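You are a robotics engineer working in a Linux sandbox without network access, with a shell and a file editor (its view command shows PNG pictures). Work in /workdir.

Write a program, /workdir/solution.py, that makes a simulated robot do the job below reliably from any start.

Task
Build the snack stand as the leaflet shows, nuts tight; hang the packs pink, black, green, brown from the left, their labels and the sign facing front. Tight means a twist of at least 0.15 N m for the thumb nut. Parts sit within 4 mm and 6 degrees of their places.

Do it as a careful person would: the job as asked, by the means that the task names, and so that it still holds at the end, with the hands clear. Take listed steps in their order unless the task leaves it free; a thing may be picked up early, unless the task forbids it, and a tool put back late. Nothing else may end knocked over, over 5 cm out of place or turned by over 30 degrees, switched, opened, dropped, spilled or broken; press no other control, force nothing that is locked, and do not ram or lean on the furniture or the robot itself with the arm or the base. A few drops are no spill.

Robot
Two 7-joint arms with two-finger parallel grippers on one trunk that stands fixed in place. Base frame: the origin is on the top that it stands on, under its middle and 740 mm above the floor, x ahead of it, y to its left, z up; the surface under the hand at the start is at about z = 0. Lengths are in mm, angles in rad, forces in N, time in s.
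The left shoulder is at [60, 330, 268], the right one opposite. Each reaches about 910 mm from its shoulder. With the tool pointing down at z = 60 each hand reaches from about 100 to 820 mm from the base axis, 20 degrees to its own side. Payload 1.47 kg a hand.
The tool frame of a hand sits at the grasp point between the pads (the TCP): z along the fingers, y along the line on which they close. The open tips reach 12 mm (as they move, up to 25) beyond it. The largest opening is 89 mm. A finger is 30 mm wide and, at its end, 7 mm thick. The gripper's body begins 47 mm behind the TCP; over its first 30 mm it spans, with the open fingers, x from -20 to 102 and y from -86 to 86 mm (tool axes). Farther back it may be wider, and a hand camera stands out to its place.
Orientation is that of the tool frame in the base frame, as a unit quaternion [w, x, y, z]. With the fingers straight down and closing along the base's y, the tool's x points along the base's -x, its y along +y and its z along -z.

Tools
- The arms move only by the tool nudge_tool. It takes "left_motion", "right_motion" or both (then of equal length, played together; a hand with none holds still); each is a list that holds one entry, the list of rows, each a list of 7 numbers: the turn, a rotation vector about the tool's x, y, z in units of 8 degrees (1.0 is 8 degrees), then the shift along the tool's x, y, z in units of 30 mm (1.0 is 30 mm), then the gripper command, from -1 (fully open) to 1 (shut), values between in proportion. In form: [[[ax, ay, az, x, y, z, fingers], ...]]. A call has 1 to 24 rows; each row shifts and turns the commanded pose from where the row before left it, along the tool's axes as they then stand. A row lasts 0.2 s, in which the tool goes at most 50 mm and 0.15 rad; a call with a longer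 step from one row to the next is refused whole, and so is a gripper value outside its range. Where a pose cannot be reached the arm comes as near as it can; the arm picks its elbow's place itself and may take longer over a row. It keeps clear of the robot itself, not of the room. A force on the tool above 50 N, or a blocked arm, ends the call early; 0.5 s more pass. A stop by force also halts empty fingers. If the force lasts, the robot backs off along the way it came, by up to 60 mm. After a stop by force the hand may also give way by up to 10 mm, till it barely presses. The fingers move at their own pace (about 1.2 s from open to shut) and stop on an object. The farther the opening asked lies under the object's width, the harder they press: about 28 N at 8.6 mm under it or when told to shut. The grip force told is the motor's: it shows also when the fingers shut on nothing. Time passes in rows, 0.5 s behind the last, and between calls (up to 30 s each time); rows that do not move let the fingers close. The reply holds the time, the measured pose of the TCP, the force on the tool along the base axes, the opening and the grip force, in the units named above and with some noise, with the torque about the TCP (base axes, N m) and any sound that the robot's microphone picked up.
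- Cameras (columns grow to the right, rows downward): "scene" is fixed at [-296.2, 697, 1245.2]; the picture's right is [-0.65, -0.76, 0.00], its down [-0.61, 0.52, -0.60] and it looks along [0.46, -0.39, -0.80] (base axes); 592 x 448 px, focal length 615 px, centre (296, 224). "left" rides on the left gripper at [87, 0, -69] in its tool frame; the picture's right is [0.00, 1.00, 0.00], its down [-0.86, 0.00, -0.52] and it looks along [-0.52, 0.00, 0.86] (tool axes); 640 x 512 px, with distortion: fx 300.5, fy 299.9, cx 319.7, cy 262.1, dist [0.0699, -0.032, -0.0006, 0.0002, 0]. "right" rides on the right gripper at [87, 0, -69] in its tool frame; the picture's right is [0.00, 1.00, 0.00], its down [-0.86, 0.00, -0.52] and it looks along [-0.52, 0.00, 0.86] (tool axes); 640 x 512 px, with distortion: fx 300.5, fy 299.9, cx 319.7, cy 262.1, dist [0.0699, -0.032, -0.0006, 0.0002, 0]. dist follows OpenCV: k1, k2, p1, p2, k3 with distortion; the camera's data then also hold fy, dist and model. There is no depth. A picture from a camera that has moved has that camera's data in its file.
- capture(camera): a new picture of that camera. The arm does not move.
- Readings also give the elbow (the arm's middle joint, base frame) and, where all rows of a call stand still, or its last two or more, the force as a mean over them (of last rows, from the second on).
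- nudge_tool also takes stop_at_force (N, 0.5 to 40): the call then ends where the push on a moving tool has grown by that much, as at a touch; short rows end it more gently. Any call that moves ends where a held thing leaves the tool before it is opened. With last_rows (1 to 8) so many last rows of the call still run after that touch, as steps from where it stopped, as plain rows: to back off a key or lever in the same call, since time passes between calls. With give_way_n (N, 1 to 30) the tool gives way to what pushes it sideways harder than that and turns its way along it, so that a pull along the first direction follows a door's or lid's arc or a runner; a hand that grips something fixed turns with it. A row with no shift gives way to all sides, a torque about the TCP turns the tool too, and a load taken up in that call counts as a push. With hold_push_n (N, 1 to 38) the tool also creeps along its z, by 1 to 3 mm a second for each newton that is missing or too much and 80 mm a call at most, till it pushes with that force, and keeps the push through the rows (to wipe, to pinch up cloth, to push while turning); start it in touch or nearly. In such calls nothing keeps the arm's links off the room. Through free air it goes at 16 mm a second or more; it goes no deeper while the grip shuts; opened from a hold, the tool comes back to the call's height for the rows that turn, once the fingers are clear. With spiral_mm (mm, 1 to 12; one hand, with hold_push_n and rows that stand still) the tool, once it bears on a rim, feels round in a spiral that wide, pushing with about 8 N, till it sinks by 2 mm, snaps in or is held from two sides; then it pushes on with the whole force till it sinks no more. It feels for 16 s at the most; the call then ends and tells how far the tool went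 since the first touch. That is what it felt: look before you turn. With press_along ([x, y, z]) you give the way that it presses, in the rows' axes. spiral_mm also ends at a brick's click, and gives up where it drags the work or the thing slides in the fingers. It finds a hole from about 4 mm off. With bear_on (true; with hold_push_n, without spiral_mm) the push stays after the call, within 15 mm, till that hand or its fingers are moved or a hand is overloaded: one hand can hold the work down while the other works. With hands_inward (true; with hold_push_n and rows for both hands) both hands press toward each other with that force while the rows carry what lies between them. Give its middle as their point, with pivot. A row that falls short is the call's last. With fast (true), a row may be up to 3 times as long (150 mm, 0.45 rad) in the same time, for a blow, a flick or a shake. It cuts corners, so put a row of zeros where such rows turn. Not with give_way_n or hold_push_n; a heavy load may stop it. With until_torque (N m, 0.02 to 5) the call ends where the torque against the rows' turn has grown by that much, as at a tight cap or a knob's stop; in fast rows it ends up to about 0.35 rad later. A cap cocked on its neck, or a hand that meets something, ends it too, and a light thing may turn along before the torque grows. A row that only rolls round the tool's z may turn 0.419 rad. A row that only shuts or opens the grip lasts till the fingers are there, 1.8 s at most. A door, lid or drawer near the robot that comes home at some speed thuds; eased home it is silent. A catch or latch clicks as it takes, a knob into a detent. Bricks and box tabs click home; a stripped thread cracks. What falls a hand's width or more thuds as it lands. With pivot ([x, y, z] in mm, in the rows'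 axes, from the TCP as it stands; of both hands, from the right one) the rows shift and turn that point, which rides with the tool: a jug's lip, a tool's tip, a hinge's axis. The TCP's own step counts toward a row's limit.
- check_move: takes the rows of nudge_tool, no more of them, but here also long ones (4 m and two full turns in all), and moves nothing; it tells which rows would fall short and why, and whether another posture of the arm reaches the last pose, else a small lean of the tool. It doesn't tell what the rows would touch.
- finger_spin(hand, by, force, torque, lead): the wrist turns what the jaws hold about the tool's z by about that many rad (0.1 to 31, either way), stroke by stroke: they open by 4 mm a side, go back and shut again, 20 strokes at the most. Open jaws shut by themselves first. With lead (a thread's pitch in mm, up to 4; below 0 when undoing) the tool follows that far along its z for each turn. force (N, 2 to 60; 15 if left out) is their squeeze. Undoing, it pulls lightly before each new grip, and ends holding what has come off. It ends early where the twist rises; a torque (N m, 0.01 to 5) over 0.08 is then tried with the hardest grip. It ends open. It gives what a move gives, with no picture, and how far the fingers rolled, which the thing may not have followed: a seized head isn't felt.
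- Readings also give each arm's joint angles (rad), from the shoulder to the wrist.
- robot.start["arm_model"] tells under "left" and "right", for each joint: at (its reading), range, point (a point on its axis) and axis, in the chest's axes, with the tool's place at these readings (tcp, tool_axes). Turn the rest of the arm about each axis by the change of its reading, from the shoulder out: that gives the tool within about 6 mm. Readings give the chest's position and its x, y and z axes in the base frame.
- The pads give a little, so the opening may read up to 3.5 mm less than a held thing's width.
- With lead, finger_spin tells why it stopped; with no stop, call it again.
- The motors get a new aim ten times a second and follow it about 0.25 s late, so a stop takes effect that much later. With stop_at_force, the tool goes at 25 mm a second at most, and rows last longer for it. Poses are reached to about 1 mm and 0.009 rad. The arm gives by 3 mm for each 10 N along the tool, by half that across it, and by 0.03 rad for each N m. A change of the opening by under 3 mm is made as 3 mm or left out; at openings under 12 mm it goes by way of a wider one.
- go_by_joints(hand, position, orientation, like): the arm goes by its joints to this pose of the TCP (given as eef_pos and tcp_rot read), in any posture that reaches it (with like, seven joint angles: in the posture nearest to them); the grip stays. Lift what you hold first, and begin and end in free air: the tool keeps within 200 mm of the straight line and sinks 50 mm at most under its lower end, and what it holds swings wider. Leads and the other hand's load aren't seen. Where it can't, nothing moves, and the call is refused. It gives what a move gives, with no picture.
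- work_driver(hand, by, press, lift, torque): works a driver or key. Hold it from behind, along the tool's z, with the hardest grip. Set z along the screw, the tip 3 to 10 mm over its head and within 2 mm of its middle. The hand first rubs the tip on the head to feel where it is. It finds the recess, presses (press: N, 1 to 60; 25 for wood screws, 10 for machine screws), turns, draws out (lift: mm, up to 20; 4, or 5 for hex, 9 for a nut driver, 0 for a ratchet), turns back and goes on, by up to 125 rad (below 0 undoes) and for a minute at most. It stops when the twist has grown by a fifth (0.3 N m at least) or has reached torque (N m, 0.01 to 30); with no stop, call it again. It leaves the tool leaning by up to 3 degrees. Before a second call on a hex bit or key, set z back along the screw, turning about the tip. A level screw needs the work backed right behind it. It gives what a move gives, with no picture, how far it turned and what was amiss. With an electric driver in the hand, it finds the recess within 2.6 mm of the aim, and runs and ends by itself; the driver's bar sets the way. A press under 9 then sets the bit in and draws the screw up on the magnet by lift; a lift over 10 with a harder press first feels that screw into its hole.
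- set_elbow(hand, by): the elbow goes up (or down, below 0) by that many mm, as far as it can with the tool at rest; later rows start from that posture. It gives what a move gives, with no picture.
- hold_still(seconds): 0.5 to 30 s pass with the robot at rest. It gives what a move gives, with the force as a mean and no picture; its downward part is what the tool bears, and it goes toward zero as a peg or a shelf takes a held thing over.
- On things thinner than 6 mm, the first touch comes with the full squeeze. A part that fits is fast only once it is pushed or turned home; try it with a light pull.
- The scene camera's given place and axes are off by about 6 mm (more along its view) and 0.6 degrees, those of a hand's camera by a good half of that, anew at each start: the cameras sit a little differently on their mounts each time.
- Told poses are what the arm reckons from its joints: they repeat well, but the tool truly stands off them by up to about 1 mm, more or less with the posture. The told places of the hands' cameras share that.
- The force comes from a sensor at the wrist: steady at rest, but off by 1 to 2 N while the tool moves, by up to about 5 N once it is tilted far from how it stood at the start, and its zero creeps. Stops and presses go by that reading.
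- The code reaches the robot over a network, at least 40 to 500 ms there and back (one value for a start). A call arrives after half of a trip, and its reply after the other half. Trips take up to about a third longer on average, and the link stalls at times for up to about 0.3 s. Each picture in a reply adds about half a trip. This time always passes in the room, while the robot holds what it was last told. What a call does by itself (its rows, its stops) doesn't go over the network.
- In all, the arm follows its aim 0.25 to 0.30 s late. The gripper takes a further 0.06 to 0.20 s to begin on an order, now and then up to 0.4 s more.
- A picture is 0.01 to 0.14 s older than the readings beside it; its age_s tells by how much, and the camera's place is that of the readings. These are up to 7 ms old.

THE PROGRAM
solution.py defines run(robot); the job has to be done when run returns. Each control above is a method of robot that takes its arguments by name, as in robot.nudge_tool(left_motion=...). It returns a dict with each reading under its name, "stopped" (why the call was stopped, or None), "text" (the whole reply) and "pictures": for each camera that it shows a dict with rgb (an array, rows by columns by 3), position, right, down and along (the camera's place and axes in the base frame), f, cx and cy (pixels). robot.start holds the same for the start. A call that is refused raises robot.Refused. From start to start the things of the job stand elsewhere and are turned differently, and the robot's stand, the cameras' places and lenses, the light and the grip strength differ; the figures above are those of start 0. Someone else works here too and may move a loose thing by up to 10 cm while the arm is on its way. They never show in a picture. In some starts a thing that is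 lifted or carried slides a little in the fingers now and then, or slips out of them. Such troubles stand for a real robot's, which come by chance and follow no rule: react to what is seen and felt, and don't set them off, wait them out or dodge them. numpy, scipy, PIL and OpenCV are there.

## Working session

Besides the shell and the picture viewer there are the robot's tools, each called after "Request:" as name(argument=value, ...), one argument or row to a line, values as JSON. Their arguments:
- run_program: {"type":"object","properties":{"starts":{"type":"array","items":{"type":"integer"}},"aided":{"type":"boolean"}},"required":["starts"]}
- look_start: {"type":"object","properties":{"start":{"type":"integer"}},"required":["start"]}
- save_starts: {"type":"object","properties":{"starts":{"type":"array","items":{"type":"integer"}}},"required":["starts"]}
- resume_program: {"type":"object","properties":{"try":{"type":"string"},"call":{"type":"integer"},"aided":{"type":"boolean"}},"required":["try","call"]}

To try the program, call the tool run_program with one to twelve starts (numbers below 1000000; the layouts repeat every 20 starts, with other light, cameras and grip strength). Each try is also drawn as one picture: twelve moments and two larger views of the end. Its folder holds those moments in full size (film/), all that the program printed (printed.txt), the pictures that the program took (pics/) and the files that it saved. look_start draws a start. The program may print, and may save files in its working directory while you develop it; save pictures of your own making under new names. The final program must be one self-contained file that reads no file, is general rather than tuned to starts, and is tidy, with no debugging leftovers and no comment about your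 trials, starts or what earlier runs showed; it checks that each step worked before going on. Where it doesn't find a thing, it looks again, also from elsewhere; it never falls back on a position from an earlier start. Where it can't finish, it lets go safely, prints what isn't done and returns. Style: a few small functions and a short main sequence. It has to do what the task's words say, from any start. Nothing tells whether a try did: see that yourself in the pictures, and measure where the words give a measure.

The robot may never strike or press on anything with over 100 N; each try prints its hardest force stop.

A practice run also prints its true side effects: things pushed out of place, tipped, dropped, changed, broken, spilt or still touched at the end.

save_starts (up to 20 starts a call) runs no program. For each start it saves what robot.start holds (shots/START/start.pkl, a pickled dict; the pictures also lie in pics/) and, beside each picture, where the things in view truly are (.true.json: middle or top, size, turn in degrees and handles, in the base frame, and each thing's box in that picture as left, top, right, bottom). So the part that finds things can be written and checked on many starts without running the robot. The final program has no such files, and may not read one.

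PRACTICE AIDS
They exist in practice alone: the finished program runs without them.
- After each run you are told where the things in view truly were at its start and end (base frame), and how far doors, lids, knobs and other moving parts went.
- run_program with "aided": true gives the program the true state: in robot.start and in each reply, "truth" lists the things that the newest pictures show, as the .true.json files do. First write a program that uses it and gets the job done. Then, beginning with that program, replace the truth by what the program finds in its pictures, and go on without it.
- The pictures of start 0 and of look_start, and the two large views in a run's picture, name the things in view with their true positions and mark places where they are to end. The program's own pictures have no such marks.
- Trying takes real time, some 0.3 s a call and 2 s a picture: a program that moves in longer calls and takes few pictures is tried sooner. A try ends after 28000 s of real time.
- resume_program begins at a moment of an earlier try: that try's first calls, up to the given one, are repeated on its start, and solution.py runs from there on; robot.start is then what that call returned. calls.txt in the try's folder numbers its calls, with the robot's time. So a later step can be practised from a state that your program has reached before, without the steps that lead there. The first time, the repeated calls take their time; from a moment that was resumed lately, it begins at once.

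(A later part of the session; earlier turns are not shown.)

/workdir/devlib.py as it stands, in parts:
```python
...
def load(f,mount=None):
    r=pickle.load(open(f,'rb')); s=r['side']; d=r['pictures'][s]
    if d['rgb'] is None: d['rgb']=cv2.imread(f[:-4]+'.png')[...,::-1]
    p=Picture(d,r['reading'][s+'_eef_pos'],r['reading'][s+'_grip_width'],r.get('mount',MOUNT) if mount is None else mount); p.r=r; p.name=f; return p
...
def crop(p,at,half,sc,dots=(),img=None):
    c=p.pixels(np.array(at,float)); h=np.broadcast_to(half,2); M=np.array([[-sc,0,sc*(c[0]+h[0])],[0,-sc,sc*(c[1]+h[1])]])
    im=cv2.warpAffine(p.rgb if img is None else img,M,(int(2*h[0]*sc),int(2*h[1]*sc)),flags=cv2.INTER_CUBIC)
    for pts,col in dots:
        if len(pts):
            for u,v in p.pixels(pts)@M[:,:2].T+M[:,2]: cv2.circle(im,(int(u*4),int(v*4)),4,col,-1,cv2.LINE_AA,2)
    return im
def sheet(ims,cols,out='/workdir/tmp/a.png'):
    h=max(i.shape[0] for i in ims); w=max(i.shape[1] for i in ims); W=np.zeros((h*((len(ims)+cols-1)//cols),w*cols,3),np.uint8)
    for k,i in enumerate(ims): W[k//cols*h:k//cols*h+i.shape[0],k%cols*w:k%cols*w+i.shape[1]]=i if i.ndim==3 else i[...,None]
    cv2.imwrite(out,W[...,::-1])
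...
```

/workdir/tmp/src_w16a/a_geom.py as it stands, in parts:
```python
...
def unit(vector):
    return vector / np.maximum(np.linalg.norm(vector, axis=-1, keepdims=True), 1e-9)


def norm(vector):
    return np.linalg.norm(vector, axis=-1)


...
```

Request:
run_program(
  starts=[100,102,103,106,107,108,110,112,113,115,116,117],
  aided=true,
)

```text
start 100: the program ran to its end; ended at 1915 s after 661 calls; force stops 0; side effects: none; picture: runs/056_start100/film.png
truly, at the start (base frame, mm): stand base middle [226.0, -6.0, 18.0], turned -98.0 degrees; post middle [417.0, 370.0, 101.0], turned -93.0 degrees; post middle [414.0, 306.0, 101.0], turned -93.0 degrees; notched rail middle [393.0, -31.0, 29.0], turned -95.0 degrees; stand sign middle [450.0, -36.0, 50.0], turned -95.0 degrees; hook middle [255.0, 378.0, 27.0], turned -93.0 degrees; pink wafer hang pack middle [325.0, -324.0, 77.0], turned -85.0 degrees; hook middle [340.0, 254.0, 30.0], turned -175.0 degrees; spiral biscuit hang pack middle [201.0, -335.0, 77.0], turned -85.0 degrees; hook middle [324.0, 371.0, 20.0], turned -159.0 degrees; green wafer hang pack middle [387.0, -319.0, 77.0], turned -85.0 degrees; hook middle [379.0, 285.0, 20.0], turned 2.0 degrees; chocolate wafer hang pack middle [264.0, -329.0, 77.0], turned -85.0 degrees; thumb nut middle [157.0, 397.0, 6.0], turned 179.0 degrees; thumb nut middle [230.0, 251.0, 6.0], turned -19.0 degrees; rail rest middle [414.0, -33.0, 13.0], turned -95.0 degrees
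truly, at the end (base frame, mm): stand base middle [226.0, -6.0, 18.0], turned -98.0 degrees; post middle [275.0, 178.0, 103.0], turned -90.0 degrees; post middle [220.0, -198.0, 103.0], turned -90.0 degrees; notched rail middle [254.0, -12.0, 193.0], turned -98.0 degrees; stand sign middle [452.0, -36.0, 50.0], turned -95.0 degrees; hook middle [255.0, 378.0, 27.0], turned -93.0 degrees; pink wafer hang pack middle [325.0, -324.0, 77.0], turned -85.0 degrees; hook middle [340.0, 254.0, 30.0], turned -175.0 degrees; spiral biscuit hang pack middle [201.0, -335.0, 77.0], turned -85.0 degrees; hook middle [324.0, 371.0, 20.0], turned -159.0 degrees; green wafer hang pack middle [387.0, -319.0, 77.0], turned -85.0 degrees; hook middle [379.0, 285.0, 20.0], turned 2.0 degrees; chocolate wafer hang pack middle [264.0, -329.0, 77.0], turned -85.0 degrees; thumb nut middle [287.0, -182.0, 13.0], turned 122.0 degrees; thumb nut middle [275.0, 177.0, 198.0], turned 23.0 degrees
thumb nut: it slipped from the left hand
thumb nut: a thumb nut is not to be found
thumb nut: there is no room to grasp a thumb nut
thumb nut: a thumb nut is not to be found
thumb nut: there is no room to grasp a thumb nut
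thumb nut: a thumb nut is not to be found
GAVE UP 4 the thumb nut could not be fitted

start 102: the program ran to its end; ended at 1903 s after 746 calls; force stops 0; side effects: none; picture: runs/056_start102/film.png
truly, at the start (base frame, mm): stand base middle [281.0, -133.0, 18.0], turned -88.0 degrees; post middle [462.0, 207.0, 101.0], turned -90.0 degrees; post middle [462.0, 143.0, 101.0], turned -90.0 degrees; notched rail middle [414.0, -183.0, 29.0], turned -95.0 degrees; stand sign middle [472.0, -188.0, 50.0], turned -95.0 degrees; hook middle [415.0, 250.0, 16.0], turned -86.0 degrees; pink wafer hang pack middle [350.0, -496.0, 77.0], turned -88.0 degrees; hook middle [300.0, 143.0, 26.0], turned -90.0 degrees; spiral biscuit hang pack middle [226.0, -500.0, 77.0], turned -88.0 degrees; hook middle [375.0, 142.0, 26.0], turned -89.0 degrees; green wafer hang pack middle [412.0, -494.0, 77.0], turned -88.0 degrees; hook middle [502.0, 127.0, 16.0], turned 158.0 degrees; chocolate wafer hang pack middle [289.0, -498.0, 77.0], turned -88.0 degrees; thumb nut middle [294.0, 180.0, 10.0], turned -90.0 degrees; thumb nut middle [235.0, 143.0, 10.0], turned -90.0 degrees; pouch tray middle [319.0, -497.0, 9.0], turned -88.0 degrees
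truly, at the end (base frame, mm): stand base middle [281.0, -133.0, 18.0], turned -88.0 degrees; post middle [296.0, 58.0, 103.0], turned -90.0 degrees; post middle [310.0, -323.0, 103.0], turned -120.0 degrees; notched rail middle [310.0, -133.0, 193.0], turned -88.0 degrees; stand sign middle [472.0, -188.0, 50.0], turned -95.0 degrees; hook middle [277.0, -4.0, 196.0], turned -88.0 degrees; pink wafer hang pack middle [350.0, -496.0, 77.0], turned -88.0 degrees; hook middle [380.0, -307.0, 16.0], turned -86.0 degrees; spiral biscuit hang pack middle [226.0, -500.0, 77.0], turned -88.0 degrees; hook middle [280.0, -91.0, 197.0], turned -88.0 degrees; green wafer hang pack middle [412.0, -494.0, 77.0], turned -88.0 degrees; hook middle [358.0, -258.0, 16.0], turned 179.0 degrees; chocolate wafer hang pack middle [289.0, -498.0, 77.0], turned -88.0 degrees; thumb nut middle [310.0, -323.0, 198.0], turned 159.0 degrees; thumb nut middle [296.0, 58.0, 198.0], turned 143.0 degrees
hook: it slipped from the left hand
hook: it slipped from the left hand
hook: there is no room to grasp a hook
hook: there is no room to grasp a hook
hook: there is no room to grasp a hook
hook: there is no room to grasp a hook
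hook: there is no room to grasp a hook
hook: there is no room to grasp a hook
GAVE UP 9 the hook could not be fitted
hook: there is no room to grasp a hook
hook: there is no room to grasp a hook
hook: there is no room to grasp a hook
hook: there is no room to grasp a hook
hook: there is no room to grasp a hook
hook: there is no room to grasp a hook
GAVE UP 10 the hook could not be fitted

start 103: the program ran to its end; ended at 3301 s after 1114 calls; force stops 0; side effects: none; picture: runs/056_start103/film.png
truly, at the start (base frame, mm): stand base middle [285.0, -51.0, 18.0], turned -88.0 degrees; post middle [465.0, 329.0, 101.0], turned -83.0 degrees; post middle [473.0, 265.0, 101.0], turned -83.0 degrees; notched rail middle [428.0, -34.0, 29.0], turned -89.0 degrees; stand sign middle [485.0, -33.0, 50.0], turned -89.0 degrees; hook middle [202.0, 369.0, 9.0], turned 160.0 degrees; pink wafer hang pack middle [342.0, -372.0, 77.0], turned -77.0 degrees; hook middle [311.0, 246.0, 27.0], turned -83.0 degrees; spiral biscuit hang pack middle [221.0, -400.0, 77.0], turned -77.0 degrees; hook middle [378.0, 318.0, 26.0], turned -83.0 degrees; green wafer hang pack middle [403.0, -358.0, 77.0], turned -77.0 degrees; hook middle [386.0, 255.0, 26.0], turned -83.0 degrees; chocolate wafer hang pack middle [282.0, -386.0, 77.0], turned -77.0 degrees; thumb nut middle [240.0, 301.0, 10.0], turned -83.0 degrees; thumb nut middle [247.0, 238.0, 10.0], turned -83.0 degrees; pouch tray middle [312.0, -379.0, 9.0], turned -77.0 degrees
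truly, at the end (base frame, mm): stand base middle [285.0, -51.0, 18.0], turned -88.0 degrees; post middle [299.0, 140.0, 103.0], turned -91.0 degrees; post middle [315.0, -240.0, 103.0], turned -90.0 degrees; notched rail middle [313.0, -49.0, 193.0], turned -87.0 degrees; stand sign middle [482.0, -31.0, 50.0], turned -89.0 degrees; hook middle [279.0, 79.0, 196.0], turned -88.0 degrees; pink wafer hang pack middle [342.0, -372.0, 77.0], turned -77.0 degrees; hook middle [287.0, -93.0, 197.0], turned -88.0 degrees; spiral biscuit hang pack middle [221.0, -400.0, 77.0], turned -77.0 degrees; hook middle [502.0, 322.0, 24.0], turned -53.0 degrees; green wafer hang pack middle [403.0, -358.0, 77.0], turned -77.0 degrees; hook middle [283.0, -8.0, 196.0], turned -87.0 degrees; chocolate wafer hang pack middle [282.0, -386.0, 77.0], turned -77.0 degrees; thumb nut middle [299.0, 140.0, 198.0], turned 89.0 degrees; thumb nut middle [315.0, -240.0, 198.0], turned 25.0 degrees
thumb nut: it slipped from the left hand
thumb nut: the thumb nut doesn't sit as it should
hook: it slipped from the left hand
hook: it slipped from the left hand
hook: there is no room to grasp a hook
hook: a hook is not to be found
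hook: a hook is not to be found
hook: a hook is not to be found
CRASH RuntimeError('dev time cap')

start 106: the program ran to its end; ended at 2193 s after 907 calls; force stops 0; side effects: none; picture: runs/056_start106/film.png
truly, at the start (base frame, mm): stand base middle [226.0, -29.0, 18.0], turned -83.0 degrees; post middle [431.0, 335.0, 101.0], turned -100.0 degrees; post middle [420.0, 272.0, 101.0], turned -100.0 degrees; notched rail middle [362.0, -28.0, 29.0], turned -90.0 degrees; stand sign middle [420.0, -28.0, 50.0], turned -90.0 degrees; hook middle [271.0, 365.0, 27.0], turned -100.0 degrees; pink wafer hang pack middle [328.0, -351.0, 77.0], turned -98.0 degrees; hook middle [259.0, 302.0, 27.0], turned -100.0 degrees; spiral biscuit hang pack middle [205.0, -333.0, 77.0], turned -98.0 degrees; hook middle [345.0, 351.0, 26.0], turned -100.0 degrees; green wafer hang pack middle [389.0, -360.0, 77.0], turned -98.0 degrees; hook middle [333.0, 288.0, 26.0], turned -100.0 degrees; chocolate wafer hang pack middle [267.0, -342.0, 77.0], turned -98.0 degrees; thumb nut middle [251.0, 261.0, 8.0], turned 31.0 degrees; thumb nut middle [194.0, 301.0, 10.0], turned -149.0 degrees; rail rest middle [384.0, -28.0, 13.0], turned -90.0 degrees
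truly, at the end (base frame, mm): stand base middle [226.0, -29.0, 18.0], turned -83.0 degrees; post middle [224.0, 162.0, 103.0], turned -92.0 degrees; post middle [272.0, -215.0, 103.0], turned -91.0 degrees; notched rail middle [254.0, -26.0, 193.0], turned -83.0 degrees; stand sign middle [432.0, -23.0, 50.0], turned -90.0 degrees; hook middle [220.0, 13.0, 196.0], turned -83.0 degrees; pink wafer hang pack middle [328.0, -351.0, 77.0], turned -98.0 degrees; hook middle [285.0, -132.0, 19.0], turned 92.0 degrees; spiral biscuit hang pack middle [205.0, -333.0, 77.0], turned -98.0 degrees; hook middle [231.0, -72.0, 196.0], turned -83.0 degrees; green wafer hang pack middle [389.0, -360.0, 77.0], turned -98.0 degrees; hook middle [210.0, 99.0, 197.0], turned -83.0 degrees; chocolate wafer hang pack middle [267.0, -342.0, 77.0], turned -98.0 degrees; thumb nut middle [272.0, -215.0, 198.0], turned -39.0 degrees; thumb nut middle [224.0, 162.0, 198.0], turned -67.0 degrees
thumb nut: it slipped from the left hand
thumb nut: the thumb nut doesn't sit as it should
thumb nut: the thumb nut doesn't go in
thumb nut: the thumb nut doesn't go in
thumb nut: the thumb nut doesn't go in
hook: it slipped from the left hand
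hook: it slipped from the left hand
hook: the hook is not where it was
hook: there is no room to grasp a hook
hook: there is no room to grasp a hook
hook: there is no room to grasp a hook
hook: there is no room to grasp a hook
hook: there is no room to grasp a hook
hook: there is no room to grasp a hook
GAVE UP 10 the hook could not be fitted

start 107: the program ran to its end; ended at 1403 s after 587 calls; force stops 0; side effects: none; picture: runs/056_start107/film.png
truly, at the start (base frame, mm): stand base middle [242.0, -12.0, 18.0], turned -94.0 degrees; post middle [413.0, 357.0, 101.0], turned -90.0 degrees; post middle [413.0, 293.0, 101.0], turned -90.0 degrees; notched rail middle [374.0, -22.0, 29.0], turned -89.0 degrees; stand sign middle [432.0, -21.0, 50.0], turned -89.0 degrees; hook middle [250.0, 357.0, 27.0], turned -90.0 degrees; pink wafer hang pack middle [334.0, -351.0, 77.0], turned -95.0 degrees; hook middle [312.0, 263.0, 20.0], turned -65.0 degrees; spiral biscuit hang pack middle [210.0, -341.0, 77.0], turned -95.0 degrees; hook middle [325.0, 357.0, 26.0], turned -90.0 degrees; green wafer hang pack middle [395.0, -356.0, 77.0], turned -95.0 degrees; hook middle [432.0, 245.0, 16.0], turned -58.0 degrees; chocolate wafer hang pack middle [272.0, -346.0, 77.0], turned -95.0 degrees; thumb nut middle [182.0, 389.0, 10.0], turned -13.0 degrees; thumb nut middle [179.0, 249.0, 8.0], turned 59.0 degrees; pouch tray middle [303.0, -349.0, 9.0], turned -95.0 degrees
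truly, at the end (base frame, mm): stand base middle [242.0, -12.0, 18.0], turned -94.0 degrees; post middle [277.0, 176.0, 103.0], turned -90.0 degrees; post middle [252.0, -204.0, 103.0], turned -90.0 degrees; notched rail middle [271.0, -14.0, 193.0], turned -94.0 degrees; stand sign middle [432.0, -21.0, 50.0], turned -89.0 degrees; hook middle [250.0, 357.0, 27.0], turned -90.0 degrees; pink wafer hang pack middle [334.0, -351.0, 77.0], turned -95.0 degrees; hook middle [313.0, 264.0, 20.0], turned -65.0 degrees; spiral biscuit hang pack middle [210.0, -341.0, 77.0], turned -95.0 degrees; hook middle [325.0, 357.0, 27.0], turned -90.0 degrees; green wafer hang pack middle [395.0, -356.0, 77.0], turned -95.0 degrees; hook middle [433.0, 244.0, 16.0], turned -54.0 degrees; chocolate wafer hang pack middle [272.0, -346.0, 77.0], turned -95.0 degrees; thumb nut middle [277.0, 176.0, 198.0], turned -167.0 degrees; thumb nut middle [414.0, 382.0, 43.0], turned -180.0 degrees
thumb nut: it slipped from the left hand
thumb nut: the thumb nut doesn't sit as it should
thumb nut: the thumb nut can't be turned as needed
thumb nut: the thumb nut doesn't sit as it should
thumb nut: the thumb nut can't be turned as needed
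thumb nut: a thumb nut is not to be found
GAVE UP 4 the thumb nut could not be fitted

start 108: the program ran to its end; ended at 1348 s after 557 calls; force stops 0; side effects: none; picture: runs/056_start108/film.png
truly, at the start (base frame, mm): stand base middle [243.0, -131.0, 18.0], turned -92.0 degrees; post middle [409.0, 238.0, 101.0], turned -86.0 degrees; post middle [414.0, 174.0, 101.0], turned -86.0 degrees; notched rail middle [365.0, -114.0, 29.0], turned -90.0 degrees; stand sign middle [423.0, -114.0, 50.0], turned -90.0 degrees; hook middle [296.0, 249.0, 20.0], turned 154.0 degrees; pink wafer hang pack middle [329.0, -435.0, 77.0], turned -87.0 degrees; hook middle [251.0, 162.0, 27.0], turned -86.0 degrees; spiral biscuit hang pack middle [205.0, -441.0, 77.0], turned -87.0 degrees; hook middle [363.0, 275.0, 20.0], turned -174.0 degrees; green wafer hang pack middle [391.0, -431.0, 77.0], turned -87.0 degrees; hook middle [326.0, 168.0, 26.0], turned -86.0 degrees; chocolate wafer hang pack middle [268.0, -438.0, 77.0], turned -87.0 degrees; thumb nut middle [178.0, 236.0, 10.0], turned -108.0 degrees; thumb nut middle [187.0, 157.0, 10.0], turned -86.0 degrees; rail rest middle [387.0, -114.0, 13.0], turned -90.0 degrees
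truly, at the end (base frame, mm): stand base middle [243.0, -131.0, 18.0], turned -92.0 degrees; post middle [271.0, 58.0, 103.0], turned -90.0 degrees; post middle [259.0, -322.0, 103.0], turned -30.0 degrees; notched rail middle [271.0, -133.0, 193.0], turned -92.0 degrees; stand sign middle [429.0, -116.0, 50.0], turned -90.0 degrees; hook middle [239.0, -261.0, 197.0], turned -92.0 degrees; pink wafer hang pack middle [329.0, -435.0, 77.0], turned -87.0 degrees; hook middle [246.0, -4.0, 196.0], turned -92.0 degrees; spiral biscuit hang pack middle [205.0, -441.0, 77.0], turned -87.0 degrees; hook middle [244.0, -90.0, 196.0], turned -91.0 degrees; green wafer hang pack middle [391.0, -431.0, 77.0], turned -87.0 degrees; hook middle [241.0, -175.0, 197.0], turned -91.0 degrees; chocolate wafer hang pack middle [268.0, -438.0, 77.0], turned -87.0 degrees; thumb nut middle [271.0, 58.0, 198.0], turned 41.0 degrees; thumb nut middle [259.0, -322.0, 198.0], turned 127.0 degrees
thumb nut: it slipped from the left hand
hook: it slipped from the left hand
hook: it slipped from the left hand
hook: there is no room to grasp a hook

start 110: the program ran to its end; ended at 1088 s after 399 calls; force stops 0; side effects: none; picture: runs/056_start110/film.png
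truly, at the start (base frame, mm): stand base middle [223.0, 11.0, 18.0], turned -94.0 degrees; post middle [413.0, 355.0, 101.0], turned -89.0 degrees; post middle [414.0, 291.0, 101.0], turned -89.0 degrees; notched rail middle [366.0, 0.0, 29.0], turned -90.0 degrees; stand sign middle [423.0, 0.0, 50.0], turned -90.0 degrees; hook middle [250.0, 351.0, 27.0], turned -89.0 degrees; pink wafer hang pack middle [307.0, -367.0, 77.0], turned -101.0 degrees; hook middle [251.0, 287.0, 27.0], turned -89.0 degrees; spiral biscuit hang pack middle [185.0, -343.0, 77.0], turned -101.0 degrees; hook middle [325.0, 353.0, 26.0], turned -89.0 degrees; green wafer hang pack middle [368.0, -379.0, 77.0], turned -101.0 degrees; hook middle [326.0, 289.0, 26.0], turned -89.0 degrees; chocolate wafer hang pack middle [247.0, -355.0, 77.0], turned -101.0 degrees; thumb nut middle [170.0, 328.0, 10.0], turned -162.0 degrees; thumb nut middle [187.0, 285.0, 10.0], turned -89.0 degrees; rail rest middle [388.0, 0.0, 13.0], turned -90.0 degrees
truly, at the end (base frame, mm): stand base middle [223.0, 10.0, 18.0], turned -94.0 degrees; post middle [258.0, 198.0, 103.0], turned -81.0 degrees; post middle [231.0, -180.0, 103.0], turned -84.0 degrees; notched rail middle [250.0, 8.0, 193.0], turned -94.0 degrees; stand sign middle [423.0, 0.0, 50.0], turned -90.0 degrees; hook middle [250.0, 351.0, 27.0], turned -89.0 degrees; pink wafer hang pack middle [307.0, -367.0, 77.0], turned -101.0 degrees; hook middle [251.0, 287.0, 27.0], turned -89.0 degrees; spiral biscuit hang pack middle [185.0, -343.0, 77.0], turned -101.0 degrees; hook middle [325.0, 352.0, 27.0], turned -89.0 degrees; green wafer hang pack middle [368.0, -379.0, 77.0], turned -101.0 degrees; hook middle [326.0, 289.0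, 27.0], turned -89.0 degrees; chocolate wafer hang pack middle [247.0, -355.0, 77.0], turned -101.0 degrees; thumb nut middle [258.0, 198.0, 198.0], turned 102.0 degrees; thumb nut middle [209.0, -64.0, 28.0], turned -68.0 degrees
thumb nut: it slipped from the left hand
thumb nut: there is no free way for the thumb nut
thumb nut: there is no free way for the thumb nut
thumb nut: the left arm finds no free way back
thumb nut: the left hand can't reach the thumb nut
thumb nut: a thumb nut is not to be found
GAVE UP 4 the thumb nut could not be fitted

start 112: the program ran to its end; ended at 1459 s after 636 calls; force stops 0; side effects: none; picture: runs/056_start112/film.png
truly, at the start (base frame, mm): stand base middle [305.0, -8.0, 18.0], turned -90.0 degrees; post middle [479.0, 346.0, 101.0], turned -92.0 degrees; post middle [476.0, 282.0, 101.0], turned -92.0 degrees; notched rail middle [433.0, -6.0, 29.0], turned -92.0 degrees; stand sign middle [491.0, -8.0, 50.0], turned -92.0 degrees; hook middle [316.0, 352.0, 27.0], turned -92.0 degrees; pink wafer hang pack middle [351.0, -328.0, 77.0], turned -95.0 degrees; hook middle [314.0, 288.0, 27.0], turned -92.0 degrees; spiral biscuit hang pack middle [227.0, -317.0, 77.0], turned -95.0 degrees; hook middle [391.0, 349.0, 26.0], turned -92.0 degrees; green wafer hang pack middle [413.0, -334.0, 77.0], turned -95.0 degrees; hook middle [389.0, 285.0, 26.0], turned -92.0 degrees; chocolate wafer hang pack middle [290.0, -322.0, 77.0], turned -95.0 degrees; thumb nut middle [251.0, 354.0, 10.0], turned -92.0 degrees; thumb nut middle [249.0, 290.0, 10.0], turned -92.0 degrees; rail rest middle [455.0, -7.0, 13.0], turned -92.0 degrees
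truly, at the end (base frame, mm): stand base middle [305.0, -8.0, 18.0], turned -90.0 degrees; post middle [326.0, 182.0, 103.0], turned -90.0 degrees; post middle [328.0, -198.0, 103.0], turned -90.0 degrees; notched rail middle [334.0, -7.0, 193.0], turned -90.0 degrees; stand sign middle [495.0, -8.0, 50.0], turned -92.0 degrees; hook middle [306.0, -136.0, 197.0], turned -90.0 degrees; pink wafer hang pack middle [351.0, -328.0, 77.0], turned -95.0 degrees; hook middle [306.0, -49.0, 197.0], turned -90.0 degrees; spiral biscuit hang pack middle [227.0, -317.0, 77.0], turned -95.0 degrees; hook middle [305.0, 36.0, 196.0], turned -90.0 degrees; green wafer hang pack middle [413.0, -334.0, 77.0], turned -95.0 degrees; hook middle [305.0, 122.0, 197.0], turned -90.0 degrees; chocolate wafer hang pack middle [290.0, -322.0, 77.0], turned -95.0 degrees; thumb nut middle [328.0, -198.0, 198.0], turned -155.0 degrees; thumb nut middle [326.0, 182.0, 198.0], turned -112.0 degrees
thumb nut: it slipped from the left hand
thumb nut: the thumb nut was missed
thumb nut: the thumb nut doesn't sit as it should
hook: it slipped from the left hand
hook: it slipped from the left hand
hook: there is no room to grasp a hook

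start 113: the program ran to its end; ended at 2093 s after 621 calls; force stops 0; side effects: none; picture: runs/056_start113/film.png
truly, at the start (base frame, mm): stand base middle [239.0, 5.0, 18.0], turned -93.0 degrees; post middle [412.0, 357.0, 101.0], turned -90.0 degrees; post middle [412.0, 293.0, 101.0], turned -90.0 degrees; notched rail middle [388.0, -13.0, 29.0], turned -90.0 degrees; stand sign middle [445.0, -13.0, 50.0], turned -90.0 degrees; hook middle [250.0, 357.0, 27.0], turned -90.0 degrees; pink wafer hang pack middle [337.0, -339.0, 77.0], turned -91.0 degrees; hook middle [346.0, 240.0, 9.0], turned -17.0 degrees; spiral biscuit hang pack middle [213.0, -336.0, 77.0], turned -91.0 degrees; hook middle [346.0, 390.0, 20.0], turned -120.0 degrees; green wafer hang pack middle [399.0, -340.0, 77.0], turned -91.0 degrees; hook middle [325.0, 293.0, 26.0], turned -90.0 degrees; chocolate wafer hang pack middle [276.0, -338.0, 77.0], turned -91.0 degrees; thumb nut middle [159.0, 365.0, 9.0], turned -31.0 degrees; thumb nut middle [188.0, 273.0, 10.0], turned 56.0 degrees; pouch tray middle [306.0, -338.0, 9.0], turned -91.0 degrees
truly, at the end (base frame, mm): stand base middle [239.0, 5.0, 18.0], turned -93.0 degrees; post middle [272.0, 193.0, 103.0], turned -90.0 degrees; post middle [251.0, -186.0, 103.0], turned -90.0 degrees; notched rail middle [268.0, 3.0, 193.0], turned -93.0 degrees; stand sign middle [445.0, -13.0, 50.0], turned -90.0 degrees; hook middle [250.0, 357.0, 27.0], turned -90.0 degrees; pink wafer hang pack middle [337.0, -339.0, 77.0], turned -91.0 degrees; hook middle [346.0, 240.0, 9.0], turned -17.0 degrees; spiral biscuit hang pack middle [213.0, -336.0, 77.0], turned -91.0 degrees; hook middle [346.0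, 390.0, 20.0], turned -120.0 degrees; green wafer hang pack middle [399.0, -340.0, 77.0], turned -91.0 degrees; hook middle [325.0, 293.0, 27.0], turned -90.0 degrees; chocolate wafer hang pack middle [276.0, -338.0, 77.0], turned -91.0 degrees; thumb nut middle [272.0, 193.0, 198.0], turned 70.0 degrees; thumb nut middle [438.0, 84.0, 18.0], turned -91.0 degrees
thumb nut: it slipped from the left hand
thumb nut: there is no room to grasp a thumb nut
thumb nut: a thumb nut is not to be found
thumb nut: a thumb nut is not to be found
thumb nut: there is no room to grasp a thumb nut
thumb nut: a thumb nut is not to be found
GAVE UP 4 the thumb nut could not be fitted

start 115: the program ran to its end; ended at 2562 s after 892 calls; force stops 0; side effects: none; picture: runs/056_start115/film.png
truly, at the start (base frame, mm): stand base middle [249.0, -17.0, 18.0], turned -91.0 degrees; post middle [412.0, 357.0, 101.0], turned -90.0 degrees; post middle [412.0, 293.0, 101.0], turned -90.0 degrees; notched rail middle [379.0, 9.0, 29.0], turned -91.0 degrees; stand sign middle [436.0, 7.0, 50.0], turned -91.0 degrees; hook middle [250.0, 357.0, 27.0], turned -90.0 degrees; pink wafer hang pack middle [334.0, -331.0, 77.0], turned -84.0 degrees; hook middle [355.0, 251.0, 16.0], turned 111.0 degrees; spiral biscuit hang pack middle [211.0, -343.0, 77.0], turned -84.0 degrees; hook middle [425.0, 414.0, 9.0], turned 157.0 degrees; green wafer hang pack middle [396.0, -325.0, 77.0], turned -84.0 degrees; hook middle [318.0, 351.0, 20.0], turned -179.0 degrees; chocolate wafer hang pack middle [273.0, -337.0, 77.0], turned -84.0 degrees; thumb nut middle [198.0, 397.0, 9.0], turned -14.0 degrees; thumb nut middle [220.0, 282.0, 10.0], turned 139.0 degrees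; rail rest middle [400.0, 8.0, 13.0], turned -91.0 degrees
truly, at the end (base frame, mm): stand base middle [249.0, -17.0, 18.0], turned -91.0 degrees; post middle [274.0, 172.0, 103.0], turned -91.0 degrees; post middle [269.0, -207.0, 103.0], turned -90.0 degrees; notched rail middle [278.0, -17.0, 193.0], turned -91.0 degrees; stand sign middle [436.0, 7.0, 50.0], turned -91.0 degrees; hook middle [250.0, 25.0, 197.0], turned -90.0 degrees; pink wafer hang pack middle [334.0, -331.0, 77.0], turned -84.0 degrees; hook middle [249.0, -59.0, 196.0], turned -91.0 degrees; spiral biscuit hang pack middle [211.0, -343.0, 77.0], turned -84.0 degrees; hook middle [248.0, -147.0, 197.0], turned -91.0 degrees; green wafer hang pack middle [396.0, -325.0, 77.0], turned -84.0 degrees; hook middle [251.0, 111.0, 197.0], turned -89.0 degrees; chocolate wafer hang pack middle [273.0, -337.0, 77.0], turned -84.0 degrees; thumb nut middle [269.0, -207.0, 198.0], turned -66.0 degrees; thumb nut middle [274.0, 172.0, 198.0], turned 88.0 degrees
thumb nut: it slipped from the left hand
thumb nut: a thumb nut is not to be found
thumb nut: a thumb nut is not to be found
thumb nut: there is no free way for the thumb nut
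thumb nut: the thumb nut doesn't sit as it should
hook: it slipped from the left hand
hook: it slipped from the left hand
hook: the hook was missed

start 116: the program ran to its end; ended at 2081 s after 742 calls; force stops 0; side effects: none; picture: runs/056_start116/film.png
truly, at the start (base frame, mm): stand base middle [299.0, -104.0, 18.0], turned -91.0 degrees; post middle [474.0, 234.0, 101.0], turned -90.0 degrees; post middle [474.0, 170.0, 101.0], turned -90.0 degrees; notched rail middle [435.0, -88.0, 29.0], turned -89.0 degrees; stand sign middle [493.0, -88.0, 50.0], turned -89.0 degrees; hook middle [290.0, 240.0, 20.0], turned -134.0 degrees; pink wafer hang pack middle [384.0, -441.0, 77.0], turned -83.0 degrees; hook middle [311.0, 169.0, 27.0], turned -90.0 degrees; spiral biscuit hang pack middle [261.0, -456.0, 77.0], turned -83.0 degrees; hook middle [386.0, 234.0, 26.0], turned -90.0 degrees; green wafer hang pack middle [446.0, -434.0, 77.0], turned -83.0 degrees; hook middle [386.0, 170.0, 26.0], turned -90.0 degrees; chocolate wafer hang pack middle [323.0, -448.0, 77.0], turned -83.0 degrees; thumb nut middle [217.0, 228.0, 8.0], turned -44.0 degrees; thumb nut middle [246.0, 169.0, 10.0], turned -90.0 degrees; leaflet middle [638.0, 118.0, 133.0], turned -91.0 degrees
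truly, at the end (base frame, mm): stand base middle [299.0, -104.0, 18.0], turned -91.0 degrees; post middle [324.0, 85.0, 103.0], turned -90.0 degrees; post middle [318.0, -295.0, 103.0], turned -30.0 degrees; notched rail middle [327.0, -105.0, 193.0], turned -91.0 degrees; stand sign middle [496.0, -88.0, 50.0], turned -89.0 degrees; hook middle [290.0, 240.0, 20.0], turned -134.0 degrees; pink wafer hang pack middle [384.0, -441.0, 77.0], turned -83.0 degrees; hook middle [311.0, 169.0, 27.0], turned -90.0 degrees; spiral biscuit hang pack middle [261.0, -456.0, 77.0], turned -83.0 degrees; hook middle [386.0, 234.0, 27.0], turned -90.0 degrees; hook middle [386.0, 170.0, 27.0], turned -90.0 degrees; chocolate wafer hang pack middle [323.0, -448.0, 77.0], turned -83.0 degrees; thumb nut middle [479.0, -174.0, 18.0], turned 79.0 degrees; thumb nut middle [324.0, 85.0, 198.0], turned 124.0 degrees
thumb nut: it slipped from the left hand
thumb nut: a thumb nut is not to be found
thumb nut: a thumb nut is not to be found
thumb nut: a thumb nut is not to be found
thumb nut: there is no room to grasp a thumb nut
thumb nut: a thumb nut is not to be found
GAVE UP 4 the thumb nut could not be fitted

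start 117: the program ran to its end; ended at 1113 s after 483 calls; force stops 0; side effects: none; picture: runs/056_start117/film.png
truly, at the start (base frame, mm): stand base middle [274.0, -76.0, 18.0], turned -94.0 degrees; post middle [465.0, 300.0, 101.0], turned -91.0 degrees; post middle [464.0, 236.0, 101.0], turned -91.0 degrees; notched rail middle [401.0, -92.0, 29.0], turned 86.0 degrees; stand sign middle [488.0, -58.0, 50.0], turned -91.0 degrees; hook middle [407.0, 215.0, 23.0], turned 178.0 degrees; pink wafer hang pack middle [364.0, -394.0, 77.0], turned -97.0 degrees; hook middle [301.0, 239.0, 27.0], turned -91.0 degrees; spiral biscuit hang pack middle [241.0, -380.0, 77.0], turned -97.0 degrees; hook middle [377.0, 302.0, 26.0], turned -91.0 degrees; green wafer hang pack middle [425.0, -402.0, 77.0], turned -97.0 degrees; hook middle [484.0, 341.0, 16.0], turned 86.0 degrees; chocolate wafer hang pack middle [303.0, -387.0, 77.0], turned -97.0 degrees; thumb nut middle [209.0, 293.0, 8.0], turned 19.0 degrees; thumb nut middle [237.0, 240.0, 10.0], turned -91.0 degrees; rail rest middle [452.0, -57.0, 13.0], turned -91.0 degrees
truly, at the end (base frame, mm): stand base middle [274.0, -76.0, 18.0], turned -94.0 degrees; post middle [307.0, 113.0, 103.0], turned -90.0 degrees; post middle [284.0, -267.0, 103.0], turned -90.0 degrees; notched rail middle [302.0, -78.0, 193.0], turned -94.0 degrees; stand sign middle [488.0, -58.0, 50.0], turned -91.0 degrees; hook middle [266.0, -205.0, 196.0], turned -94.0 degrees; pink wafer hang pack middle [364.0, -394.0, 77.0], turned -97.0 degrees; hook middle [282.0, 52.0, 196.0], turned -94.0 degrees; spiral biscuit hang pack middle [241.0, -380.0, 77.0], turned -97.0 degrees; hook middle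 [276.0, -33.0, 196.0], turned -94.0 degrees; green wafer hang pack middle [425.0, -402.0, 77.0], turned -97.0 degrees; hook middle [271.0, -119.0, 196.0], turned -94.0 degrees; chocolate wafer hang pack middle [303.0, -387.0, 77.0], turned -97.0 degrees; thumb nut middle [307.0, 113.0, 198.0], turned 155.0 degrees; thumb nut middle [284.0, -267.0, 198.0], turned 91.0 degrees
thumb nut: it slipped from the left hand
hook: it slipped from the left hand
hook: it slipped from the left hand
```

```bash
cd /workdir
for s in 100 113 116; do echo "=== $s"; awk '/^DROP/{f=1} f' runs/056_start$s/log.txt | grep -v "^  #\|spot\|fallen" | grep -v "round up hook" | cut -c1-150 | head -40; done
```

```text
=== 100
DROP thumb nut [ 263. -151.  296.]
PRINT thumb nut: it slipped from the left hand
    * round up thumb nut [228. 416.  14.] [227.8 421.6  15.5] y89.2 z[-0.013 -0.964] 0.69
    * round up thumb nut [220. 422.   7.] [221.5 421.5   1.2] y-90.3 z[-0.264  0.069] 0.31
    * round up thumb nut [200. 460.   7.] [201.5 461.    1.6] y-20.4 z[-0.294 -0.157] 0.41
    * round up thumb nut [ 287. -182.   13.] [ 292.2 -178.5   12.8] y-126.8 z[-0.856 -0.517] 0.78
    * round up thumb nut [192. 607.  14.] [186.5 606.5  15. ] y-171.5 z[0.972 0.058] 0.59
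    * round up thumb nut [213. 629.  26.] [207.5 627.3  24. ] y13.2 z[0.923 0.285] 0.43
    * round up thumb nut [212. 523.  15.] [218.1 522.7  13.2] y158.1 z[-0.955  0.116] 0.54
    * round up thumb nut [204. 515.  15.] [202.  509.9  12.7] y66.0 z[0.256 0.919] 0.52
    * round up thumb nut [195. 494.  13.] [193.5 488.2  14. ] y-106.3 z[0.334 0.937] 0.44
    * round up thumb nut [223. 524.  31.] [227.3 519.5  29.6] y134.9 z[-0.709  0.691] 0.53
PRINT thumb nut: a thumb nut is not to be found
    * round up thumb nut [198. 462.  15.] [204.  462.6  13.3] y167.9 z[-0.971 -0.089] 0.59
    * round up thumb nut [238. 509.  20.] [233.4 505.4  19.5] y35.3 z[0.807 0.591] 0.44
    * round up thumb nut [235. 523.  10.] [236.3 522.    4.8] y24.6 z[-0.19   0.241] 0.41
    * round up thumb nut [270. 201.  18.] [269.2 195.1  19. ] y-100.5 z[0.163 0.973] 0.48
    * round up thumb nut [209. 203.   6.] [209.1 202.7   0.2] y-87.5 z[0.006 0.01 ] 0.4
    * round up thumb nut [243. 204.  12.] [242.2 197.9  12.6] y-99.1 z[0.153 0.975] 0.49
    * round up thumb nut [230. 205.   9.] [231.4 210.8   7.7] y-113.2 z[-0.161 -0.966] 0.74
PRINT thumb nut: there is no room to grasp a thumb nut
    * round up thumb nut [246. 203.  12.] [245.5 197.   12.7] y-99.1 z[0.14  0.977] 0.53
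    * round up thumb nut [217. 217.  21.] [217.5 222.2  17.3] y-87.7 z[-0.095 -0.81 ] 0.33
    * round up thumb nut [168. 615.   7.] [168.5 615.2   1.1] y45.1 z[-0.059 -0.008] 0.5
    * round up thumb nut [175. 641.  13.] [169.7 638.2  12.8] y30.8 z[0.851 0.521] 0.41
    * round up thumb nut [174. 638.  13.] [176.5 637.5   7. ] y22.9 z[-0.346  0.168] 0.4
    * round up thumb nut [203. 553.  20.] [200.8 547.6  18.1] y68.1 z[0.375 0.868] 0.49
    * round up thumb nut [198. 501.  20.] [195.7 494.9  18.9] y67.8 z[0.296 0.949] 0.5
    * round up thumb nut [160. 531.  13.] [166.  529.1  13.1] y-12.7 z[-0.949  0.313] 0.52
    * round up thumb nut [162. -95.  20.] [156.1 -94.3  21.9] y171.5 z[ 0.964 -0.133] 0.54
PRINT thumb nut: a thumb nut is not to be found
    * round up thumb nut [384. 269.  30.] [389.8 269.3  31. ] y-1.2 z[-0.992 -0.047] 0.46
    * round up thumb nut [341. 265.   2.] [346.6 265.9   1.3] y-163.9 z[-0.981 -0.126] 0.55
PRINT thumb nut: there is no room to grasp a thumb nut
    * round up thumb nut [191. 589.  14.] [184.8 587.9  14.7] y-170.1 z[0.969 0.17 ] 0.63
    * round up thumb nut [247. 561.  13.] [246.  555.6  14.1] y-97.8 z[0.099 0.989] 0.53
    * round up thumb nut [288. 564.  14.] [283.1 561.   12.9] y32.5 z[0.894 0.421] 0.43
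    * round up thumb nut [383. 288.  33.] [377.  288.   32.5] y-0.5 z[0.995 0.001] 0.74
    * round up thumb nut [365. 269.   5.] [364.5 263.2   4. ] y87.7 z[0.044 0.966] 0.25
    * round up thumb nut [342. 250.   9.] [342.8 250.6   2.6] y6.9 z[-0.139 -0.075] 0.3
=== 113
DROP thumb nut [310.  32. 310.]
PRINT thumb nut: it slipped from the left hand
    * round up thumb nut [436.  85.  18.] [430.3  83.8  17.2] y6.4 z[0.988 0.116] 0.73
    * round up thumb nut [438.  84.  17.] [431.8  84.4  17.1] y-150.8 z[ 1.    -0.007] 0.82
PRINT thumb nut: there is no room to grasp a thumb nut
    * round up thumb nut [250. 510.  13.] [244.9 507.7  12.8] y23.5 z[0.893 0.446] 0.68
    * round up thumb nut [215. 536.  13.] [216.4 529.8  13.3] y-83.6 z[-0.262  0.965] 0.43
    * round up thumb nut [167. 529.  13.] [165.1 523.5  12.8] y65.2 z[0.34  0.937] 0.54
    * round up thumb nut [222. 417.  12.] [221.7 423.2  13.3] y109.5 z[ 0.031 -0.954] 0.61
    * round up thumb nut [220. 465.  13.] [222.1 459.   13.1] y-68.1 z[-0.386  0.922] 0.53
    * round up thumb nut [193. 465.   9.] [191.6 465.6   2.8] y-12.6 z[ 0.211 -0.046] 0.46
    * round up thumb nut [214. 521.  18.] [219.9 520.   17.5] y167.7 z[-0.982  0.116] 0.54
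    * round up thumb nut [201. 517.  14.] [200.2 511.1  12.6] y72.9 z[0.206 0.945] 0.54
    * round up thumb nut [163. 481.  12.] [160.7 475.4  11.2] y64.5 z[0.316 0.938] 0.48
    * round up thumb nut [204. 461.  15.] [209.6 459.7  13.1] y149.9 z[-0.925  0.28 ] 0.66
PRINT thumb nut: a thumb nut is not to be found
    * round up thumb nut [209. 218.   9.] [209.  223.7   8.4] y-90.5 z[-0.017 -0.998] 0.58
    * round up thumb nut [203. 462.  14.] [209.  460.2  12.7] y158.2 z[-0.935  0.265] 0.69
    * round up thumb nut [224. 426.  -1.] [224.7 426.1  -6.5] y-86.7 z[-0.096 -0.004] 0.38
    * round up thumb nut [235. 217.  13.] [234.8 210.7  13.9] y-94.1 z[0.06  0.993] 0.51
    * round up thumb nut [246. 224.  19.] [245.5 218.5  22. ] y-108.6 z[0.067 0.83 ] 0.35
    * round up thumb nut [271. 223.  19.] [270.9 227.8  15.7] y-86.3 z[-0.029 -0.818] 0.45
    * round up thumb nut [184. -34.   8.] [178.3 -33.9   9.8] y176.0 z[ 0.955 -0.094] 0.65
    * round up thumb nut [176. -74.  11.] [170.3 -73.4  10.2] y-1.8 z[ 0.977 -0.056] 0.33
    * round up thumb nut [183. -57.  11.] [177.3 -56.1  12.3] y178.1 z[ 0.959 -0.074] 0.67
PRINT thumb nut: a thumb nut is not to be found
    * round up thumb nut [272. 213.  13.] [272.5 219.   13.9] y88.6 z[-0.044 -0.994] 0.54
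    * round up thumb nut [165. 642.  20.] [170.9 643.8  18.9] y-162.1 z[-0.958 -0.266] 0.58
    * round up thumb nut [188. 637.   3.] [193.5 638.5   3.8] y16.1 z[-0.972 -0.223] 0.45
    * round up thumb nut [436.  84.  18.] [430.   83.9  17.4] y10.6 z[0.988 0.074] 0.74
    * round up thumb nut [437.  84.  18.] [431.4  84.2  17.7] y48.3 z[1.    0.018] 0.73
PRINT thumb nut: there is no room to grasp a thumb nut
    * round up thumb nut [235. 670.   9.] [235.2 669.3   2.6] y-90.2 z[-0.06   0.147] 0.62
    * round up thumb nut [223. 605.  13.] [219.9 599.9  12.8] y62.1 z[0.513 0.854] 0.44
    * round up thumb nut [200. 614.  13.] [195.5 618.3  13.2] y128.5 z[ 0.774 -0.633] 0.48
    * round up thumb nut [407. 253.  24.] [407.4 247.2  25. ] y-91.2 z[0.01  0.993] 0.39
    * round up thumb nut [357. 258.  19.] [357.1 264.   17.8] y-91.2 z[-0.037 -0.963] 0.32
    * round up thumb nut [352. 240.  26.] [351.1 234.4  25.1] y73.0 z[0.08  0.993] 0.34
    * round up thumb nut [180. -88.   5.] [174.5 -87.1   6.2] y178.3 z[ 0.958 -0.077] 0.62
    * round up thumb nut [173. -18.  23.] [166.9 -17.3  21.7] y10.8 z[ 0.974 -0.045] 0.39
=== 116
DROP thumb nut [ 434. -182.  230.]
PRINT thumb nut: it slipped from the left hand
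    * round up thumb nut [302. 408.  24.] [297.4 404.2  24.5] y-142.0 z[0.703 0.711] 0.58
    * round up thumb nut [317. 448.  14.] [311.9 446.1  12.8] y30.6 z[0.885 0.396] 0.43
    * round up thumb nut [245.  48.  12.] [239.5  47.6  12.7] y-179.9 z[0.99  0.003] 0.57
    * round up thumb nut [247.  68.  13.] [241.4  67.9  14.2] y-179.3 z[0.991 0.036] 0.63
    * round up thumb nut [296. 128.  14.] [295.6 134.   15.3] y105.1 z[-0.001 -0.984] 0.31
    * round up thumb nut [326. 106.  12.] [325.3 100.1  12.6] y-94.4 z[0.068 0.982] 0.53
    * round up thumb nut [345.  99.   6.] [345.   98.6   0.2] y-90.0 z[ 0.001 -0.   ] 0.43
    * round up thumb nut [348. 101.   8.] [348.  100.1   1.8] y0.2 z[-0.069  0.068] 0.48
    * round up thumb nut [293. 553.  13.] [298.2 555.1  14.1] y19.8 z[-0.898 -0.428] 0.67
PRINT thumb nut: a thumb nut is not to be found
    * round up thumb nut [246.  30.  14.] [240.2  29.6  14.4] y179.4 z[0.99  0.007] 0.58
    * round up thumb nut [ 242. -138.   12.] [ 236.4 -138.1   12.7] y178.9 z[ 0.991 -0.005] 0.61
    * round up thumb nut [216. 514.  10.] [212.7 509.3   8.5] y55.7 z[0.543 0.78 ] 0.59
    * round up thumb nut [221. 446.  14.] [216.4 448.8  15.5] y144.9 z[ 0.821 -0.518] 0.5
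    * round up thumb nut [253. 437.  14.] [247.  439.2  13. ] y-29.0 z[ 0.939 -0.294] 0.46
    * round up thumb nut [241. 512.  19.] [242.  506.2  18.8] y-76.7 z[-0.194  0.981] 0.52
    * round up thumb nut [257. 528.  14.] [262.  531.7  15.1] y38.0 z[-0.774 -0.596] 0.39
    * round up thumb nut [249. 468.  14.] [254.1 469.2  12.5] y-167.6 z[-0.919 -0.264] 0.46
    * round up thumb nut [310. 100.   6.] [310.3 100.2   0.2] y-90.0 z[-0.014  0.001] 0.48
PRINT thumb nut: a thumb nut is not to be found
    * round up thumb nut [312. 100.   6.] [311.6 100.2   0.2] y-90.0 z[-0.014  0.002] 0.42
    * round up thumb nut [364.  74.  23.] [359.6  74.3  26.2] y-178.6 z[ 0.814 -0.012] 0.32
    * round up thumb nut [313. 100.   7.] [313.2 100.2   0.5] y81.2 z[-0.012  0.026] 0.35
    * round up thumb nut [255. 470.  18.] [249.  468.7  18.6] y-160.1 z[0.963 0.265] 0.52
    * round up thumb nut [310. 432.  18.] [305.9 427.4  17.9] y59.3 z[0.63  0.776] 0.5
    * round up thumb nut [333. 473.  13.] [339.  471.3  13.6] y-14.5 z[-0.948  0.313] 0.43
    * round up thumb nut [271. 318.   5.] [271.1 323.8   6.5] y91.2 z[ 0.027 -0.952] 0.46
    * round up thumb nut [266. 330.  11.] [262.8 330.7   6.1] y-89.2 z[ 0.477 -0.035] 0.37
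    * round up thumb nut [227. 365.   6.] [226.9 366.9  -0.1] y25.9 z[-0.031 -0.265] 0.39
    * round up thumb nut [293. 553.  13.] [298.  555.5  14.1] y21.0 z[-0.891 -0.441] 0.7
PRINT thumb nut: a thumb nut is not to be found
    * round up thumb nut [ 477. -173.   14.] [ 482.5 -174.9   15.3] y-21.8 z[-0.949  0.242] 0.52
    * round up thumb nut [ 479. -174.   18.] [ 484.7 -175.2   17.5] y55.2 z[-0.979  0.202] 0.81
PRINT thumb nut: there is no room to grasp a thumb nut
    * round up thumb nut [ 242. -122.    4.] [ 247.4 -122.9    3.1] y158.0 z[-0.969  0.145] 0.55
    * round up thumb nut [302. 416.  11.] [299.2 421.   12.5] y127.0 z[ 0.429 -0.879] 0.68
    * round up thumb nut [278. 448.   8.] [278.7 447.7   1.7] y-84.8 z[-0.133  0.117] 0.43
    * round up thumb nut [264. 562.   8.] [264.7 561.4   1.8] y-32.1 z[-0.107  0.024] 0.59
```

```bash
cd /workdir && cat > tmp/v1.py <<'EOF'
from devlib import *
cases=[('056_start100',(287,-182,13)),('056_start113',(438,84,18)),('056_start116',(479,-174,18)),('056_start102',(380,-307,16)),('056_start102',(358,-258,16)),('056_start106',(285,-132,19)),('056_start103',(502,322,24))]
ims=[]
for run,at in cases:
    fs=sorted(glob.glob(f'runs/{run}/[0-9]*[lr].pkl'),key=lambda f:int(os.path.basename(f)[:-5]))
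    fs=fs[len(fs)*(2 if '103' not in run else 4)//5:] if '102' not in run and '106' not in run else fs[-40:]
    c=[]
    for f in fs:
        r=pickle.load(open(f,'rb')); d=r['pictures'][r['side']]; v=np.array(at)-d['position']
        if unit(v)@d['along']>0.85: c.append((norm(v),f,unit(v)))
    c.sort(key=lambda e:e[0]); got=[]
    for e in c:
        if all(e[2]@g[2]<0.95 for g in got): got.append(e)
    for e in (got*3)[:3]:
        ims.append(crop(load(e[1]),at,(70,45),2.6))
sheet(ims,3)
EOF
./py tmp/v1.py
```

```text
(no output)
```

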